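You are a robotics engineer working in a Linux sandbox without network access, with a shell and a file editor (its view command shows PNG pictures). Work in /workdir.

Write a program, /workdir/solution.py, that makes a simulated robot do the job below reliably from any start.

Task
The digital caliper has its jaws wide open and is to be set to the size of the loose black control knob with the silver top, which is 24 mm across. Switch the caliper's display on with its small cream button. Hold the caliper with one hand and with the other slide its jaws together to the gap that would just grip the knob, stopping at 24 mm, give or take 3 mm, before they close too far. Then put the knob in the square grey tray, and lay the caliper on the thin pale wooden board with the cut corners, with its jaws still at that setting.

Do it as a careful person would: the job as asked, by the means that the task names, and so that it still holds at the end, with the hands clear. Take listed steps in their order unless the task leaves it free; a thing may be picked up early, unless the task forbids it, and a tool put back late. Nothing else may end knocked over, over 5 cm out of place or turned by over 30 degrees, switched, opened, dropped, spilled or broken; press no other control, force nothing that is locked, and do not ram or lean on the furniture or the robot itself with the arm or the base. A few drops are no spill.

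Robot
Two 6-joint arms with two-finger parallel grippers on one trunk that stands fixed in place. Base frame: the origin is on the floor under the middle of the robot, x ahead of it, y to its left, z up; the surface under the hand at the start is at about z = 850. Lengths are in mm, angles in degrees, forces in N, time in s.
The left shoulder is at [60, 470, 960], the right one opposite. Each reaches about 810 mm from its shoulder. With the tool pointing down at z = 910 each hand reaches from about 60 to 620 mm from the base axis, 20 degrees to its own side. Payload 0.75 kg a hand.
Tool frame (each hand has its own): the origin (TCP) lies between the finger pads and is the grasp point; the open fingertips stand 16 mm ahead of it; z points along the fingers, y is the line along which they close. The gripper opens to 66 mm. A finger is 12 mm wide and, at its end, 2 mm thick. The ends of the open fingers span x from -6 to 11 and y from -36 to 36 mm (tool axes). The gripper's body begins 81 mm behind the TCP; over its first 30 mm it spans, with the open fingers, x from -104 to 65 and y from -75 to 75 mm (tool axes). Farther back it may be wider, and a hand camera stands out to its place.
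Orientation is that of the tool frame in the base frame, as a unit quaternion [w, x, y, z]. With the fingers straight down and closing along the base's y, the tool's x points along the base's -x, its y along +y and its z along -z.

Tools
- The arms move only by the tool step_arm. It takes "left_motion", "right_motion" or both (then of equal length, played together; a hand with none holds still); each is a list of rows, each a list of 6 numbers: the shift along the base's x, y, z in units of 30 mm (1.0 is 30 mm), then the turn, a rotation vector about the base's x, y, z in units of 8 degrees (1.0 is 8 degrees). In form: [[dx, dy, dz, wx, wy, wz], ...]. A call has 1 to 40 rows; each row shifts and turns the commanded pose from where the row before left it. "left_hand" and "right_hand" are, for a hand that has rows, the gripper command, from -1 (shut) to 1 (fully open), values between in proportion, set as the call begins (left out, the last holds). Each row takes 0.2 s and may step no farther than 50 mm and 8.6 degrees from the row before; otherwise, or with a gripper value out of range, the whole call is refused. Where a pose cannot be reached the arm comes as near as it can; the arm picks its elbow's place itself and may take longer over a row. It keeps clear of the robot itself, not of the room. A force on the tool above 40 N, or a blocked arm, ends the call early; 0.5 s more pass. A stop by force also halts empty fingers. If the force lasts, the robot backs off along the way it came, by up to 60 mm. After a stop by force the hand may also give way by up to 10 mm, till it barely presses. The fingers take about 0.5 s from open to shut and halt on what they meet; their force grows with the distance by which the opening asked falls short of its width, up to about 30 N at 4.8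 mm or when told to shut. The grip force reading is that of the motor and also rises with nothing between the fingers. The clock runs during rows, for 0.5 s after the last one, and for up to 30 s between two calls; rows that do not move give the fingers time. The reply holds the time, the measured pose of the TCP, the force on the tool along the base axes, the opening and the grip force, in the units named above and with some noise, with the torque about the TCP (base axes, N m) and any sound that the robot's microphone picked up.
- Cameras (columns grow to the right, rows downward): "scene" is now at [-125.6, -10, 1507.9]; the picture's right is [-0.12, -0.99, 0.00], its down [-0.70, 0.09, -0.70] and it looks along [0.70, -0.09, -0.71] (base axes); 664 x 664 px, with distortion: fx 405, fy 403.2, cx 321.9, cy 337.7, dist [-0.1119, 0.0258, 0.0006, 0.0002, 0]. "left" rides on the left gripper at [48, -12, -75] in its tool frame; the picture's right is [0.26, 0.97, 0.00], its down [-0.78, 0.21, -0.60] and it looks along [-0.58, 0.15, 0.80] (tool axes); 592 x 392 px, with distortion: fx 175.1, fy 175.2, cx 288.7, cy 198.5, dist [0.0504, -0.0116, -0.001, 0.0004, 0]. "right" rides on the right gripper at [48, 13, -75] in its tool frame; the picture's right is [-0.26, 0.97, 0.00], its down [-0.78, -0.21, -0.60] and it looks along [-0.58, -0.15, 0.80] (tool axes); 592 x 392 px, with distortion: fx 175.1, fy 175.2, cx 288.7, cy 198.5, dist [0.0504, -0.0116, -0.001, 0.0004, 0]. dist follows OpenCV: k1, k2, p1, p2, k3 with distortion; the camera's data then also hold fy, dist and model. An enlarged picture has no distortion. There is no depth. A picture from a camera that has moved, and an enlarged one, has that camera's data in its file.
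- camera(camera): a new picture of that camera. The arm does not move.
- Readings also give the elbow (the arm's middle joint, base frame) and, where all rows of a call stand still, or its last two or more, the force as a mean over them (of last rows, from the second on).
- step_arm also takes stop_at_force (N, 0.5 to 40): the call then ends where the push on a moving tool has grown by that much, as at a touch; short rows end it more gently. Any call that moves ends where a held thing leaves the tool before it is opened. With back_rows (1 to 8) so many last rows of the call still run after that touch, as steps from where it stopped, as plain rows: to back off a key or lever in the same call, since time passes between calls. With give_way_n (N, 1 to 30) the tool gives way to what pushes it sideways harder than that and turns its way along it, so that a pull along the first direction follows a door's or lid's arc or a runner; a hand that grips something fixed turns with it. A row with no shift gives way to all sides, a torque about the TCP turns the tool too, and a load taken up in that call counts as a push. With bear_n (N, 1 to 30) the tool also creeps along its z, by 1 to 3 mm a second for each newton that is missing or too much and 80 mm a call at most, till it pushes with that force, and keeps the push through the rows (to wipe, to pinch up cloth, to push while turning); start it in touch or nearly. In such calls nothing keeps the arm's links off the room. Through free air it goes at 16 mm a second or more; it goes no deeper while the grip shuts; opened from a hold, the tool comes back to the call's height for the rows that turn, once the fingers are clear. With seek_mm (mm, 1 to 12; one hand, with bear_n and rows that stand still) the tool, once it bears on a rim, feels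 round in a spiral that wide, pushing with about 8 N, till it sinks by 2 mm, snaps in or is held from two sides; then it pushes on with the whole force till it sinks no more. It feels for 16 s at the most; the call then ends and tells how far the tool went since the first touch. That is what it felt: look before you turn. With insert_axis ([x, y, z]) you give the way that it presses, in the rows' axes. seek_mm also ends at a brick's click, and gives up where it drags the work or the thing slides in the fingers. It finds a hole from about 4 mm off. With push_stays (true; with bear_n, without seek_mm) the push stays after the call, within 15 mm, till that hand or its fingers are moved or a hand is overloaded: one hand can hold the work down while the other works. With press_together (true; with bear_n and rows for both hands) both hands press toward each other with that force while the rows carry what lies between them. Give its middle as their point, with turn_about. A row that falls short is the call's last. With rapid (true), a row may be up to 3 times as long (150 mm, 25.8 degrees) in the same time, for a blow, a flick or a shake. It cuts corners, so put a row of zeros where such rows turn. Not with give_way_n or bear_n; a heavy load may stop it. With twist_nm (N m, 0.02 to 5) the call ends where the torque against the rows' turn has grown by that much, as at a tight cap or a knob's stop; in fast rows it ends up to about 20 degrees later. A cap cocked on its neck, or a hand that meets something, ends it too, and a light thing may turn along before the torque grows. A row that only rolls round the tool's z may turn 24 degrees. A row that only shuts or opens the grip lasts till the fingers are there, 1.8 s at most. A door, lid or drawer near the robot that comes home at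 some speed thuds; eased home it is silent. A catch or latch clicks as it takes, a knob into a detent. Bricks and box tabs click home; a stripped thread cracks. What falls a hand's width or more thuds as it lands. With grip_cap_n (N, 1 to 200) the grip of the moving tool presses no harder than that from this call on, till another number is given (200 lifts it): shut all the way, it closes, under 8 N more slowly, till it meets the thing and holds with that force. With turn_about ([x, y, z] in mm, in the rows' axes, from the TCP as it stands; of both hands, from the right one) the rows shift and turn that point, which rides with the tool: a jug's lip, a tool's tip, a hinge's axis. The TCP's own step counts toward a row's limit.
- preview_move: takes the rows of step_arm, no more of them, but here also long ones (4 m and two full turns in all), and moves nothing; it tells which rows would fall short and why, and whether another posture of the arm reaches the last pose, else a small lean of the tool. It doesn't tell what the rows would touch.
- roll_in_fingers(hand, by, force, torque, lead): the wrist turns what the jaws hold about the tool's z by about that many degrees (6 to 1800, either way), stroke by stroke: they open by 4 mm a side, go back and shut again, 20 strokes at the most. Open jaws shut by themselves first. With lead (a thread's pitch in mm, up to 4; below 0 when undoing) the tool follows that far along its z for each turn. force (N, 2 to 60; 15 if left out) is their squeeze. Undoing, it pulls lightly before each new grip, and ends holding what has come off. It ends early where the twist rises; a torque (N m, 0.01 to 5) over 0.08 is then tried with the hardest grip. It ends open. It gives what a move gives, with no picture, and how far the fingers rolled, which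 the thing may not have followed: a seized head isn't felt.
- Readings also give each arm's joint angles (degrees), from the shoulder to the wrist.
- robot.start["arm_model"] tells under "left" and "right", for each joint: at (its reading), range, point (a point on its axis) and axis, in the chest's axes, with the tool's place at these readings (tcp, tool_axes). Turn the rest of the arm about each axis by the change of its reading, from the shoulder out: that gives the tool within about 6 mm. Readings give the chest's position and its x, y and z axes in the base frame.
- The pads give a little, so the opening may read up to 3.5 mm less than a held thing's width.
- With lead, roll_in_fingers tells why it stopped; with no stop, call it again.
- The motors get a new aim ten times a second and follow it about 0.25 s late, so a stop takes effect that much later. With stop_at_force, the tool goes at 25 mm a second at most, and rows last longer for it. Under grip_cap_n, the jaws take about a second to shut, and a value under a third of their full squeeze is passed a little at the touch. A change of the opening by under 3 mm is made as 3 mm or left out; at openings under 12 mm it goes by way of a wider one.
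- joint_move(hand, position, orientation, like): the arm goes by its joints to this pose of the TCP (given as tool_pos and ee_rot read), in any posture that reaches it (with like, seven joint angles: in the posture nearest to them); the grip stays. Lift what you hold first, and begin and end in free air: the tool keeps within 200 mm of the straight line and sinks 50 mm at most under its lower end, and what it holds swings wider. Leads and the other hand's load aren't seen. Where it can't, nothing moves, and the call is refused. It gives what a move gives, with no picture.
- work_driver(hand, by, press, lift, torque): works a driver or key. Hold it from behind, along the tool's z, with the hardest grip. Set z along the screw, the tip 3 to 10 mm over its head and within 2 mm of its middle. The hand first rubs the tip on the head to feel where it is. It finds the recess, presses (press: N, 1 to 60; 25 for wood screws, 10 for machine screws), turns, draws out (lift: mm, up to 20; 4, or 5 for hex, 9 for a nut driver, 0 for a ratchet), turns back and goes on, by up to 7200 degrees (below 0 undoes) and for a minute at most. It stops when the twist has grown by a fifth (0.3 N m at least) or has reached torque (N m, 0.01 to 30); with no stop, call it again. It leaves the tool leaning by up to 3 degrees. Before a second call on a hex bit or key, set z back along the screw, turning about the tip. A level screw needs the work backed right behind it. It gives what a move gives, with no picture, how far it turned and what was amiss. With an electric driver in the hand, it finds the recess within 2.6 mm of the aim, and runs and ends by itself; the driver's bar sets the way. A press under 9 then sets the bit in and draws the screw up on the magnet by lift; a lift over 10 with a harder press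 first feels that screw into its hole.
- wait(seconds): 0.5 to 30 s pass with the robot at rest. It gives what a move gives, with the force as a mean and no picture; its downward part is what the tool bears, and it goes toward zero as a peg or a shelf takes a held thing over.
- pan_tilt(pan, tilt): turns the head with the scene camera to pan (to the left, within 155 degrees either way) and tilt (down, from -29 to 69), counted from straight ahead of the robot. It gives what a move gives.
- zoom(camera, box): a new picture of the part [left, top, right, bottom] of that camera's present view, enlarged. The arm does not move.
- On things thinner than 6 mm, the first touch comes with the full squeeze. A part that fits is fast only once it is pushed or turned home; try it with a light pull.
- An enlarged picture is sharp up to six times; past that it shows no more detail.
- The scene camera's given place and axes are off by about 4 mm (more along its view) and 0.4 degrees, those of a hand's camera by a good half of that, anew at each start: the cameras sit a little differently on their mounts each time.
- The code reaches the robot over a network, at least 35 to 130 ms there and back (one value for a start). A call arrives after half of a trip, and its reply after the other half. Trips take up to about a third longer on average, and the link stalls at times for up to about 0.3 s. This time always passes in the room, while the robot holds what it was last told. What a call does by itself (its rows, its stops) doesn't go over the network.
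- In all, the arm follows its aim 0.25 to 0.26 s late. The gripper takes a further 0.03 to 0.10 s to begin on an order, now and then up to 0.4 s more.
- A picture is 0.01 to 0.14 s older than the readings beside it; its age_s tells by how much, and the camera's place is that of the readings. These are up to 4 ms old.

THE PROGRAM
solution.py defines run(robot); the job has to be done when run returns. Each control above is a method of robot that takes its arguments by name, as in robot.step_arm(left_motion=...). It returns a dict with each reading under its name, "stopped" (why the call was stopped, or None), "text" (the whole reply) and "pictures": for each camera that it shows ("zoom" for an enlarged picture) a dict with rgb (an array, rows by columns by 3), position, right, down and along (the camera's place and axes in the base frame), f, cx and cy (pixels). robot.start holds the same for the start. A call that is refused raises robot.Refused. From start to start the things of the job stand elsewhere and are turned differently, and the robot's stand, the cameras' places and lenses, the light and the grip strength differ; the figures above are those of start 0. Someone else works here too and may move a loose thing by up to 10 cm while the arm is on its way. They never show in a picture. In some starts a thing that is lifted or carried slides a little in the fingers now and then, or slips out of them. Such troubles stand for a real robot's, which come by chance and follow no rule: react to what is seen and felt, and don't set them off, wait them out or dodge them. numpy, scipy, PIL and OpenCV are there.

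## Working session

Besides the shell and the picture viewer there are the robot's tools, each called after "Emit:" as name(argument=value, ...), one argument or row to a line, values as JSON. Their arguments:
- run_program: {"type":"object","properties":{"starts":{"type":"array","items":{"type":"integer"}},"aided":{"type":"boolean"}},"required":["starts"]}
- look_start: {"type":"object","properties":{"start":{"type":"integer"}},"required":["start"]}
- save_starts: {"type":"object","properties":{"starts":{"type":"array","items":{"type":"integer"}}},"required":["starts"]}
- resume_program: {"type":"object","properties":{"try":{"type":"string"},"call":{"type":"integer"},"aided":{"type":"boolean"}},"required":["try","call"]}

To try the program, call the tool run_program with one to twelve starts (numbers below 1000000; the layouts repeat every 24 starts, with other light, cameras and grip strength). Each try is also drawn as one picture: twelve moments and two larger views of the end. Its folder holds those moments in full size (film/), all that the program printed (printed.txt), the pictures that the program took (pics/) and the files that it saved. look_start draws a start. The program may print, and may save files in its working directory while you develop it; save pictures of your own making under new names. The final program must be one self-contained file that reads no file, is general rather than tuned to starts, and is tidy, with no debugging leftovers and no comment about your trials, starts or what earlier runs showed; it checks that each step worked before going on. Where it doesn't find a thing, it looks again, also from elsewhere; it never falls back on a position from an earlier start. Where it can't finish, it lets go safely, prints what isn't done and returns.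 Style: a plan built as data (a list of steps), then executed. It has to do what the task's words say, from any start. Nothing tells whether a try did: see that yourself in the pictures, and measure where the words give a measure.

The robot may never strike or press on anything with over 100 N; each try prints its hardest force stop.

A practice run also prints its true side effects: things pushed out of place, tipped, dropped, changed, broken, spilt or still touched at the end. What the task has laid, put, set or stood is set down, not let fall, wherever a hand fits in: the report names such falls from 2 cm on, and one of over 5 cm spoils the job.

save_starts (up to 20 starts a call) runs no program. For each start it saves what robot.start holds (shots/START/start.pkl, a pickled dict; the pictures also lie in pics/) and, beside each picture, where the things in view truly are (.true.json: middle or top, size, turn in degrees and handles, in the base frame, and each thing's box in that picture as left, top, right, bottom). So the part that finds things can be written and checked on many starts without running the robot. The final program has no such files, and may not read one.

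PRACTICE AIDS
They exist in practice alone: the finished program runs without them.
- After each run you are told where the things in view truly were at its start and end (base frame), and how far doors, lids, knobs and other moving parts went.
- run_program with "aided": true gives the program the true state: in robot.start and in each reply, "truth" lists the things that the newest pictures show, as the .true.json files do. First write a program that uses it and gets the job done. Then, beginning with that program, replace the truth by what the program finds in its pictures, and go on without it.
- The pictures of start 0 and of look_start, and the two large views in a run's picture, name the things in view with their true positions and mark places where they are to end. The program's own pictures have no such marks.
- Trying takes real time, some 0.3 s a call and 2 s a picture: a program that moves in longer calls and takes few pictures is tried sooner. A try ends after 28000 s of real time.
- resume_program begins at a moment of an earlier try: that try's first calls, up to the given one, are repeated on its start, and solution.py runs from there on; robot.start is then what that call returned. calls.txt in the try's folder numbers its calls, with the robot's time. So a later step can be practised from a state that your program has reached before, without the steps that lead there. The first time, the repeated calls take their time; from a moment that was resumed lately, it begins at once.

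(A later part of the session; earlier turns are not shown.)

View /tmp/m.png

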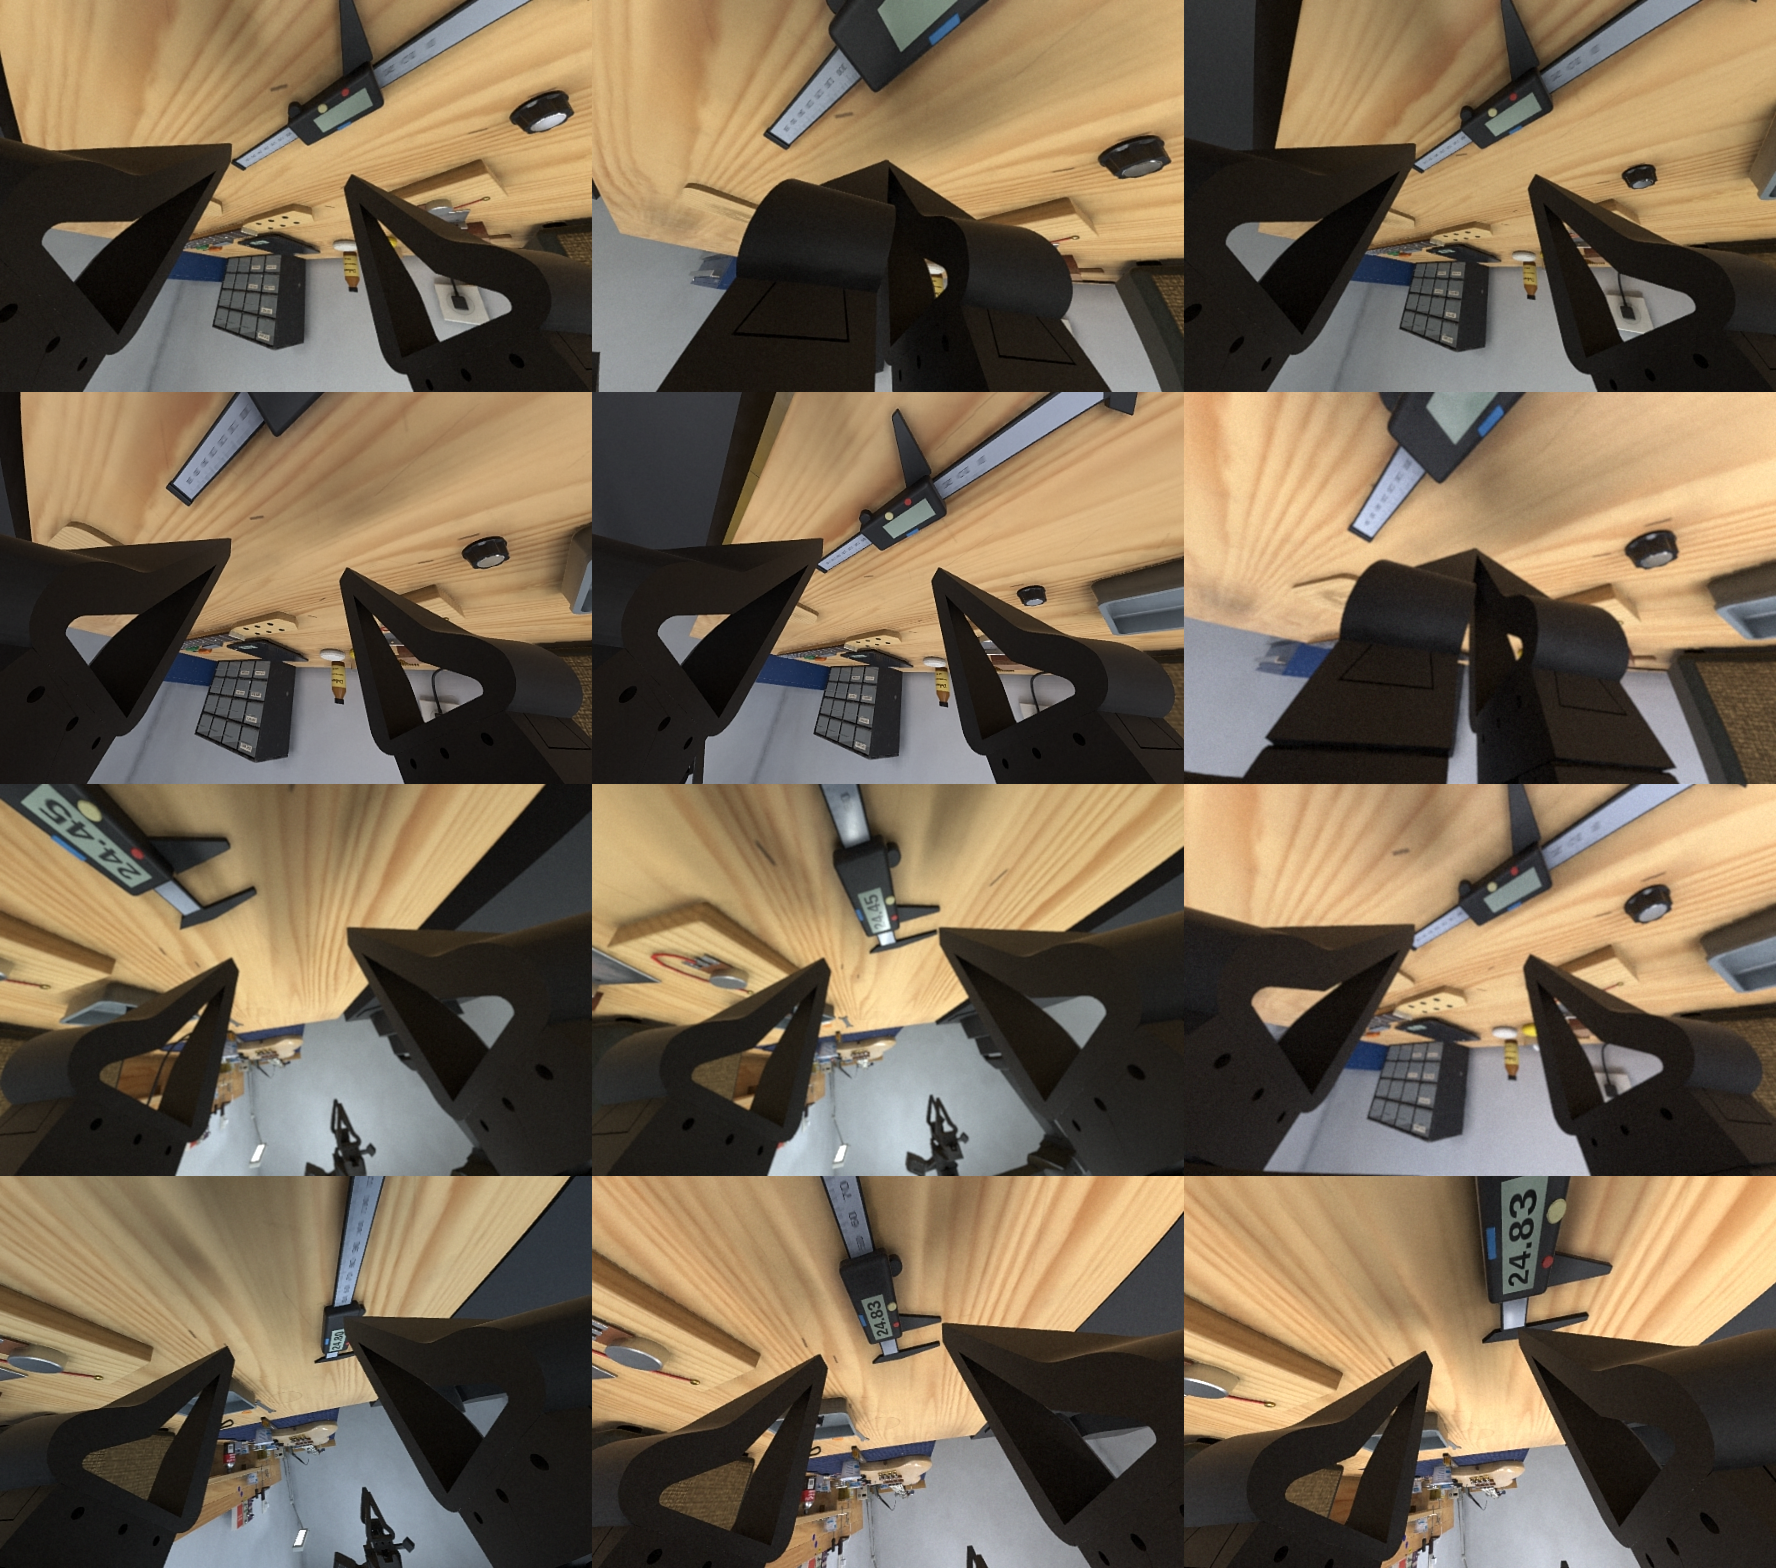

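```bash
cd /workdir; cmp solution.py /tmp/solution_028.py && echo same; wc -l src/*.py; cat src/e_survey.py
```

```text
same
   97 src/a_geometry.py
  223 src/b_vision.py
  196 src/c_things.py
  260 src/d_arms.py
  130 src/e_survey.py
  386 src/f_steps.py
 1292 total


# ---------------------------------------------------------------- finding the things

SEARCH_WINDOWS = [np.array((430.0, y)) for y in (-330, -30, 270)]
SEARCH_REACH = (270, 150)
ROLLING_REACH = 180.0
NEAREST_ON_BENCH = 230.0


@dataclass
class Sighting:
    view: View
    pattern: Pattern
    pose: np.ndarray


def confirm(view, pattern, hidden, pose, enough):
    """The exact sighting of a pattern near a rough pose, if it rates well enough there."""
    rating, xy, yaw = search(view, pattern, pose[:2, 3], 6, 0.5 * pattern.grain, hidden,
                             yaws=yaw_of(pose) + np.arange(-6, 7, 2))[0]
    pose = flat_pose(xy, yaw)
    return Sighting(view, pattern, pose) if rating > enough and pattern.stands(view, pose) else None


def seek_near(view, pattern, hidden, centre, reach):
    _, xy, yaw = search(view, pattern, centre, reach, 0.6 * pattern.grain, hidden)[0]
    return confirm(view, pattern, hidden, flat_pose(xy, yaw), pattern.enough)


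class Survey:
    """Where the things lie while both hands stand back; each is sought when first asked for.
    A thing's trail holds the pose in which it was last seen, and any that it was bound for."""

    def __init__(self, robot, hands, trails):
        self.robot, self.hands, self.trails = robot, hands, trails
        self.overview = View(robot.camera(camera="scene")["pictures"]["scene"], "scene")

    def seek_in(self, view, pattern, hidden):
        """Search the bench in a view, and enlarge the likeliest places one by one."""
        places = [place for centre in SEARCH_WINDOWS for place in
                  search(view, pattern, centre, SEARCH_REACH, pattern.grain, hidden, count=2)]
        for _, xy, _ in sorted(places, key=lambda place: -place[0])[:4]:
            close = view.enlarged(self.robot, np.r_[xy, BENCH_Z], 190)
            if found := seek_near(close, pattern, hidden, xy, 25):
                return found
        return None

    def seek_on_trail(self, pattern, hidden):
        """A thing may have fallen over near its trail, or be half hidden on it."""
        for pose in self.trails.get(pattern.name, ()):
            xy = np.array([max(pose[0, 3], NEAREST_ON_BENCH + ROLLING_REACH), pose[1, 3]])
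            close = self.overview.enlarged(self.robot, np.r_[xy, BENCH_Z], ROLLING_REACH + 40)
            lump = pattern.toppled and seek_near(close, pattern.toppled, hidden, xy, ROLLING_REACH)
            if lump:
                return seek_near(close, pattern, hidden, lump.pose[:2, 3], 15) or lump
            if found := confirm(close, pattern, hidden, pose, pattern.enough / 3):
                return found
        return None

    def seek_with_hands(self, pattern, hidden):
        for hand in self.hands:
            hand.move(hand.lookout)
            found = self.seek_in(hand.look(), pattern, hidden)
            hand.stand_back()
            if found:
                return found
        return None

    def find(self, pattern, hidden=()):
        found = (self.seek_in(self.overview, pattern, hidden)
                 or self.seek_on_trail(pattern, hidden)
                 or self.seek_with_hands(pattern, hidden))
        if found is None:
            raise Retry(f"the {pattern.name} is nowhere to be seen")
        self.trails[pattern.name] = [found.pose]
        return found

    @cached_property
    def slider_sighting(self):
        return self.find(SLIDER)

    @cached_property
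    def caliper_fit(self):
        view, slider = self.slider_sighting.view, Fit(self.slider_sighting.pose)
        fit = fit_edges(view, CALIPER_MODEL, slider.with_gap(45), (75, 0, 5),
                        (4, 2, 0.01), (8, 5, 3, 2))
        fit = fit_edges(view, CALIPER_MODEL, gauge(view, fit, np.arange(0, 150, 0.5)),
                        CALIPER_MIDDLE, (4, 2, 2), (4, 3, 2))
        if not CALIPER_MODEL.shows_in(fit):
            raise Retry("the caliper's outline is unclear")
        return fit

    @property
    def caliper(self):
        return replace(self.caliper_fit, pose=levelled(self.caliper_fit.pose))

    @cached_property
    def knob_sighting(self):
        return self.find(KNOB, caliper_solids(self.caliper_fit))

    @property
    def knob(self):
        return self.knob_sighting.pose

    @cached_property
    def tray(self):
        return self.find(TRAY).pose

    @cached_property
    def board(self):
        return self.find(BOARD, caliper_solids(self.caliper_fit)).pose

    def display_is_on(self):
        return display_contrast(self.slider_sighting.view, self.caliper_fit) > 0.25

    def jaws_are_set(self):
        return -1.9 < self.caliper.gap - TARGET_GAP < 2.6

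    def knob_is_upright(self):
        return self.knob_sighting.pattern is KNOB

    def knob_is_in_tray(self):
        return depth_inside(TRAY_RIM, self.tray, self.knob[:3, 3]) > 8

    def caliper_is_on_board(self):
        points = carried(self.caliper.pose, [CALIPER_MIDDLE, CALIPER_BALANCE])
        return (min(depth_inside(BOARD_OUTLINE, self.board, point) for point in points) > 15
                and np.linalg.norm(points[0, :2] - self.board[:2, 3]) < 32)
```

```bash
cd /workdir; cat src/f_steps.py
```

```text
# ---------------------------------------------------------------- taking and carrying

HIGH, HOVER = 90.0, 45.0
CARRY_HEIGHT = 38.0
SLIDER_WIDTH, BEAM_WIDTH, KNOB_WIDTH = 28.0, 15.0, 21.0
OPENING_MARGIN = 22.0
KNOB_OPENING = KNOB_WIDTH + OPENING_MARGIN


def sight(view, model, guess, pivot, reach):
    """The best fit of a model in a hand's picture. The hand may truly point elsewhere than it
    reads, so fits are begun from guesses swung about the camera, some reach pixels apart."""
    fits = []
    for steps in product(range(-3, 4), repeat=2):
        if np.hypot(*steps) < 3.7:
            swing = make_pose(view.eye, reach / 4 * (steps @ view.axes[:2])) @ make_pose(-view.eye)
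            fits.append(fit_edges(view, model, replace(guess, pose=swing @ guess.pose), pivot,
                                  (reach / 2, reach / 5, 0.5), reach * 0.63 ** np.arange(5)))
    fits = sorted(fits, key=lambda fit: -fit.matched)[:6]
    if model.is_round:
        for fit in fits:
            fit.pose[:3, :3] = guess.pose[:3, :3]
    for _ in range(2):
        fits = [track(view, model, fit, pivot) for fit in fits]
    best = max(fits, key=lambda fit: fit.matched)
    if not model.shows_in(best):
        raise Retry(f"the {model.name} is not where it was")
    return best


def track(view, model, guess, pivot):
    """The fit of a model from a close guess."""
    return fit_edges(view, model, guess, pivot, (6, 0.1 if model.is_round else 3, 0.5),
                     (10, 7, 5, 3, 2))


def close_in(hand, model, thing, grip, opening):
    """Bring a hand to just over its grip on a thing. Gives the thing as that hand sees it."""
    pivot, known = grip[:3, 3] + (thing.gap, 0, 0), thing.place(grip)
    hand.move(raised(known, HIGH))
    hand.move(raised(known, HOVER), step=12)
    thing = sight(hand.look(), model, thing, pivot, reach=16 if model.is_round else 32)
    if np.linalg.norm(twist(known, thing.place(grip))[:2]) > 45:
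        raise Retry(f"the {model.name} has been moved")
    thing.pose = hand.calibrate(thing.place(grip), known) @ thing.pose
    hand.open_to(opening)
    for height in (19, 15, 12):
        hand.move(raised(thing.place(grip), height), step=8)
        thing = sight(hand.look(), model, thing, pivot, reach=10)
        if np.linalg.norm(twist(hand.pose, thing.place(grip))[:2]) < 3.5:
            return thing
    raise Retry(f"the {hand.side} hand doesn't come to rest over its grip")


def can_take(hand, pose, *further):
    """Whether a hand can go down to a pose, on through further ones, and back to its rest."""
    return hand.can_reach(raised(pose, HIGH), pose, *further, hand.rest)


def toward_shoulder(hand, pose):
    """The heading, in a thing's frame, at which a hand's camera faces its own shoulder."""
    return bearing(hand.arm.shoulder - pose[:3, 3]) - yaw_of(pose)


def nearest_first(hands, pose):
    return sorted(hands, key=lambda hand: np.linalg.norm(hand.arm.shoulder - pose[:3, 3]))


def room(points, obstacles):
    """The least distance from points to the outlines of things, each with its pose."""
    return min(-depth_inside(outline, pose, point)
               for outline, pose in obstacles for point in points)


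def plan_carry(thing, grips, goals):
    """The first goal to which a hand can carry a thing, with the first grip that allows it."""
    grips = [(hand, grip) for hand, grip in grips if can_take(hand, thing.place(grip))]
    for goal in goals:
        for hand, grip in grips:
            pick, put = thing.place(grip), replace(thing, pose=goal).place(grip)
            if can_take(hand, pick, raised(pick, CARRY_HEIGHT), raised(put, CARRY_HEIGHT), put):
                return hand, grip, goal
    return None


def carry_over(hand, thing, grip, width, goal):
    """Pick a thing up and bring it over a goal. Gives the hand's pose for setting it down."""
    hand.come_down(thing.place(grip))
    hand.grip(width)
    put = goal @ np.linalg.inv(levelled(thing.pose)) @ hand.pose
    put[2, 3] = (goal @ grip)[2, 3]
    hand.move(raised(hand.pose, CARRY_HEIGHT), step=10)
    hand.travel(raised(put, BENCH_Z + CARRY_HEIGHT - goal[2, 3]))
    return put


def set_down(hand, put, doubt=10):
    hand.touch_down(put, doubt)
    hand.let_go()


def carry_caliper(survey, goals):
    """Carry the caliper by its slider to the first of the goals in reach, if there is one."""
    grips = [(hand, hand_pose((37, 0), 3.0, heading, lean))
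             for lean, hand, heading in product((30, 20, 10, 35), survey.hands, (180, 0))]
    plan = plan_carry(survey.caliper, grips, goals)
    if plan:
        hand, grip, goal = plan
        caliper = close_in(hand, CALIPER_MODEL, survey.caliper, grip, SLIDER_WIDTH + OPENING_MARGIN)
        set_down(hand, carry_over(hand, caliper, grip, SLIDER_WIDTH, goal))
    return bool(plan)


def free_places(outline, middle, yaws, obstacles):
    """Poses for a thing on the bare bench in front of the robot, clear of obstacles."""
    border = np.vstack([np.linspace(*ends, 8) for ends in pairwise([*outline, outline[0]])])
    poses = [flat_pose((x, y), yaw) @ make_pose(-middle)
             for yaw, x, y in product(yaws, (340, 310, 380, 420, 280), (10, -25, 45, 80, 160, 220))]
    return [pose for pose in poses if room(carried(pose, at_height(border, 0)), obstacles) > 25]


def lay_caliper_ready(survey):
    """Move the caliper to where both hands can work on it."""
    obstacles = [(TRAY_RIM, survey.tray), (BOARD_OUTLINE, survey.board), (KNOB_FOOT, survey.knob)]
    goals = (pose for pose in free_places(CALIPER_OUTLINE, CALIPER_MIDDLE, (-90, 90), obstacles)
             if plan_sliding(survey.hands, replace(survey.caliper, pose=pose)))
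    if not carry_caliper(survey, goals):
        raise Retry("no hand can bring the caliper within reach")


# ---------------------------------------------------------------- the steps

def switch_display_on(survey):
    """Press the cream button with the shut fingertips."""
    caliper = survey.caliper
    for lean, hand in product((25, 35, 10), nearest_first(survey.hands, caliper.pose)):
        press = hand_pose(CREAM_BUTTON[:2], CREAM_BUTTON[2], toward_shoulder(hand, caliper.pose),
                          lean, aligned=(7.5, 0, 16))
        if can_take(hand, caliper.place(press)):
            caliper = close_in(hand, CALIPER_MODEL, caliper, press, opening=0)
            hand.touch_down(caliper.place(press), doubt=4, push=5)
            hand.move(raised(hand.pose, 35), step=8)
            return
    lay_caliper_ready(survey)


def plan_sliding(hands, caliper):
    """Which hand can hold the tail and which can work the slider, with their grips.
    The two lean away from each other to make room for their cameras' mounts."""
    hold = hand_pose((203 - caliper.gap, 0), 0, 0, 35)
    slide = hand_pose((34, 0), 3.5, 180, 35)
    end = replace(caliper, gap=TARGET_GAP).place(slide)
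    for holder, mover in (hands, hands[::-1]):
        if can_take(holder, caliper.place(hold)) and can_take(mover, caliper.place(slide), end):
            return holder, hold, mover, slide
    return None


def slide_to_size(hand, caliper):
    """Move the gripped slider by one long stroke and then short ones, gauging after each."""
    along = levelled(caliper.pose)[:3, 0]
    for _ in range(16):
        excess, start = caliper.gap - TARGET_GAP, hand.pose
        if -1.1 < excess < 1.2:
            return
        if excess > 10:
            hand.move(make_pose((6 - excess) * along) @ start, step=3)
        else:
            hand.nudge(np.clip(-0.8 * excess, -2.5, 2.5) * along)
        caliper = replace(caliper, pose=hand.pose @ np.linalg.inv(start) @ caliper.pose)
        caliper = caliper.with_gap(caliper.gap + twist(start, hand.pose)[:3] @ along)
        view = hand.look()
        caliper = track(view, CALIPER_MODEL, caliper, (caliper.gap + 30, 0, 5))
        if caliper.support < 0.5:
            raise Retry("the slider doesn't follow the hand")
        caliper = gauge(view, caliper, caliper.gap + np.linspace(-5, 5, 51))


def set_jaws(survey):
    """Hold the beam by its tail with one hand, and work the slider with the other."""
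    plan = plan_sliding(survey.hands, survey.caliper)
    if plan is None:
        lay_caliper_ready(survey)
        return
    holder, hold, mover, slide = plan
    caliper = close_in(holder, CALIPER_MODEL, survey.caliper, hold, BEAM_WIDTH + OPENING_MARGIN)
    holder.touch_down(caliper.place(hold), doubt=4)
    holder.ease_off()
    holder.grip(BEAM_WIDTH)
    caliper = close_in(mover, CALIPER_MODEL, survey.caliper, slide, SLIDER_WIDTH + OPENING_MARGIN)
    mover.come_down(caliper.place(slide))
    mover.grip(SLIDER_WIDTH)
    slide_to_size(mover, caliper)
    mover.let_go()
    mover.stand_back()
    holder.let_go()


def finger_corners(pose, opening):
    """The outer corners of the open fingers, up to a little over the height of the tray."""
    return carried(pose, [(x, side * (opening / 2 + 2 + 0.4 * up), 16 - up)
                          for up, side in product((0, 15, 30), (1, -1))
                          for x in (-1 - 0.2 * up, 8.7 + 0.2 * up)])


def finger_room(survey, grip):
    """How far the open fingers stay from the tray's walls and from the caliper at a knob grip."""
    corners = finger_corners(survey.knob @ grip, KNOB_OPENING)
    depths = [depth_inside(TRAY_RIM, survey.tray, corner) for corner in corners]
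    return (min(depths) - TRAY_WALL if survey.knob_is_in_tray() else -max(depths),
            room(corners, [(CALIPER_OUTLINE, survey.caliper.pose)]))


def knob_grips(survey):
    """Grips on the knob that cannot catch the tray, first those that leave the fingers room."""
    rated = []
    for hand, turn, lean in product(nearest_first(survey.hands, survey.tray),
                                    sorted(range(-90, 91, 15), key=abs), (30, 20, 8)):
        grip = hand_pose((0, 0), 4.5, toward_shoulder(hand, survey.knob) + turn, lean)
        from_tray, from_caliper = finger_room(survey, grip)
        if from_tray > -TRAY_WALL:
            rated.append((min(from_tray, from_caliper, 10), hand, grip))
    return [(hand, grip) for _, hand, grip in sorted(rated, key=lambda entry: -entry[0])]


def close_in_on_knob(survey, hand, grip):
    """As close_in. A toppled knob has no known edges, so the hand seeks its pattern instead,
    and feels for the surface beside it to learn how far along the line of sight it lies."""
    if survey.knob_is_upright():
        return close_in(hand, KNOB_MODEL, Fit(survey.knob), grip, KNOB_OPENING)
    hand.move(raised(survey.knob @ grip, HIGH))
    hand.move(raised(survey.knob @ grip, HOVER), step=12)
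    view = hand.look()
    rating, xy, _ = search(view, TOPPLED_KNOB, survey.knob[:2, 3], 24, 0.75)[0]
    if rating < TOPPLED_KNOB.enough / 2:
        raise Retry("the knob is not where it was")
    hand.open_to(KNOB_OPENING)
    hand.touch_down(flat_pose(xy, yaw_of(survey.knob)) @ grip, doubt=16)
    surface = carried(hand.pose, FINGER_EDGES)[:, 2].min() - BENCH_Z
    to_eye = view.eye - (*xy, BENCH_Z + TOPPLED_KNOB.height)
    knob = Fit(flat_pose(xy + surface * to_eye[:2] / to_eye[2], yaw_of(survey.knob), surface))
    hand.move(raised(knob.place(grip), 12), step=6)
    return knob


def carry_knob_over(survey, hand, grip, goal):
    knob = close_in_on_knob(survey, hand, grip)
    survey.trails[KNOB.name].append(goal)
    return carry_over(hand, knob, grip, KNOB_WIDTH, goal)


def bring_knob_nearer(survey):
    """Move the knob to the bare bench in front of the robot, where the hands have room for it."""
    obstacles = [(TRAY_RIM, survey.tray), (BOARD_OUTLINE, survey.board),
                 (CALIPER_OUTLINE, survey.caliper.pose)]
    goals = free_places(disc(0, 0, 45), np.zeros(3), [0], obstacles)
    plan = plan_carry(Fit(survey.knob), knob_grips(survey), goals)
    if plan is None:
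        raise Retry("no hand can bring the knob within reach")
    hand, grip, goal = plan
    set_down(hand, carry_knob_over(survey, hand, grip, goal))


def stand_knob_up(survey):
    """Tip a toppled knob by leaning the hand over with it: from its top it comes on to its flank,
    and from there on to its foot. Gripped by its two ends it would only roll, so it is turned."""
    for hand in nearest_first(survey.hands, survey.knob):
        heading = toward_shoulder(hand, survey.knob)
        take, tipped, turned = (hand_pose((0, 0), 3.0, heading + turn, lean)
                                for turn, lean in ((90, -28), (90, 40), (0, 10)))
        if (not survey.knob_is_in_tray()
                and min(*finger_room(survey, take), *finger_room(survey, tipped)) > 20
                and can_take(hand, *(survey.knob @ grip for grip in (take, tipped, turned)))):
            knob = close_in_on_knob(survey, hand, take)
            hand.come_down(knob.place(take))
            hand.grip(KNOB_WIDTH)
            put = knob.place(tipped if hand.reading("width") > KNOB_TOP + 3 else turned)
            hand.move(raised(hand.pose, 26), step=8)
            hand.travel(raised(put, 26))
            set_down(hand, put, doubt=14)
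            return
    bring_knob_nearer(survey)


def shift_into_tray(view, goal):
    """The least shift from a goal to a place where the tray hides the wood all around."""
    around = at_height(np.vstack([disc(0, 0, radius, 48) for radius in (25, 35, 45)]),
                       TRAY_TOP - TRAY_FLOOR)
    for shift in sorted(product(range(-18, 19, 3), range(-18, 19, 3), [0]), key=np.linalg.norm):
        if view.sample("wood", view.project([carried(goal, around) + shift])).sum() < 1:
            return shift
    raise Retry("the tray is not where it was")


def put_knob_in_tray(survey):
    goals = [flat_pose(survey.tray[:2, 3], turn, TRAY_FLOOR) for turn in (0, 30, -30, 60, -60)]
    plan = plan_carry(Fit(survey.knob), knob_grips(survey), goals)
    if plan is None:
        bring_knob_nearer(survey)
        return
    hand, grip, goal = plan
    put = carry_knob_over(survey, hand, grip, goal)
    set_down(hand, make_pose(shift_into_tray(hand.look(), goal)) @ put)


def poses_on_board(survey):
    """Poses for the caliper on the board, the best first: lengthwise, in the middle, with little
    turning, clear of the arms' bases, and not sticking out toward the things behind the board."""
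    far_edge = carried(survey.board, at_height(BOARD_OUTLINE, 0))[:, 0].max()
    bases = [(disc(0, 0, 110), make_pose(hand.arm.shoulder)) for hand in survey.hands]
    rated = []
    for turn, shift in product(range(0, 360, 15), (0, 12, 22)):
        pose = (survey.board @ make_pose((0, 0, BOARD_TOP), (0, 0, turn))
                @ make_pose((shift, -3, 0) - CALIPER_MIDDLE))
        outline = carried(pose, at_height(CALIPER_OUTLINE, 0))
        flaws = (wrapped(2 * turn) / 45, (shift - 12) / 12,
                 wrapped(yaw_of(pose) - yaw_of(survey.caliper.pose)) / 60,
                 max(outline[:, 0].max() - far_edge - 6, 0) / 4, min(room(outline, bases), 0) / 5)
        rated.append((np.linalg.norm(flaws), pose))
    return [pose for _, pose in sorted(rated, key=lambda entry: entry[0])[:20]]


def lay_caliper_on_board(survey):
    if not carry_caliper(survey, poses_on_board(survey)):
        lay_caliper_ready(survey)


# ---------------------------------------------------------------- the plan

MOST_ROUNDS = 26


@dataclass(frozen=True)
class Step:
    task: str
    act: Callable
    is_done: Callable
    most_tries: int = MOST_ROUNDS


PLAN = [
    Step("switch the caliper's display on", switch_display_on, Survey.display_is_on),
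    Step("slide the jaws to the knob's size", set_jaws, Survey.jaws_are_set),
    Step("stand the knob up if it has toppled", stand_knob_up, Survey.knob_is_upright, 8),
    Step("put the knob in the tray", put_knob_in_tray, Survey.knob_is_in_tray),
    Step("lay the caliper on the board", lay_caliper_on_board, Survey.caliper_is_on_board),
]


def clear_hands(hands):
    """Set down what the hands hold, and take them out of the way."""
    for hand in hands:
        if hand.gripped_at is not None:
            hand.put_back()
    for hand in hands:
        hand.stand_back()


def run(robot):
    """In each round, look at the bench anew and do the first step that doesn't hold yet.
    The last rounds begin nothing new, so that the hands end empty and clear."""
    readings = dict(robot.start)
    hands = [Hand(robot, readings, side) for side in ("left", "right")]
    robot.pan_tilt(pan=0, tilt=48)
    not_done, tries, trails = PLAN, Counter(), {}
    for rounds_left in reversed(range(MOST_ROUNDS)):
        try:
            clear_hands(hands)
            survey = Survey(robot, hands, trails)
            to_do = dropwhile(lambda step: tries[step] >= step.most_tries or step.is_done(survey),
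                              PLAN)
            step = next(to_do, None)
            if step is None or rounds_left < 2:
                not_done = [step for step in PLAN if not step.is_done(survey)]
                break
            not_done = [step, *to_do]
            print(f"Next: {step.task}.")
            tries[step] += 1
            step.act(survey)
        except (Retry, robot.Refused) as trouble:
            print(f"Beginning again: {trouble}.")
    if not_done:
        print(f"Not done: {'; '.join(step.task for step in not_done)}.")
    else:
        print("The job is done.")
```

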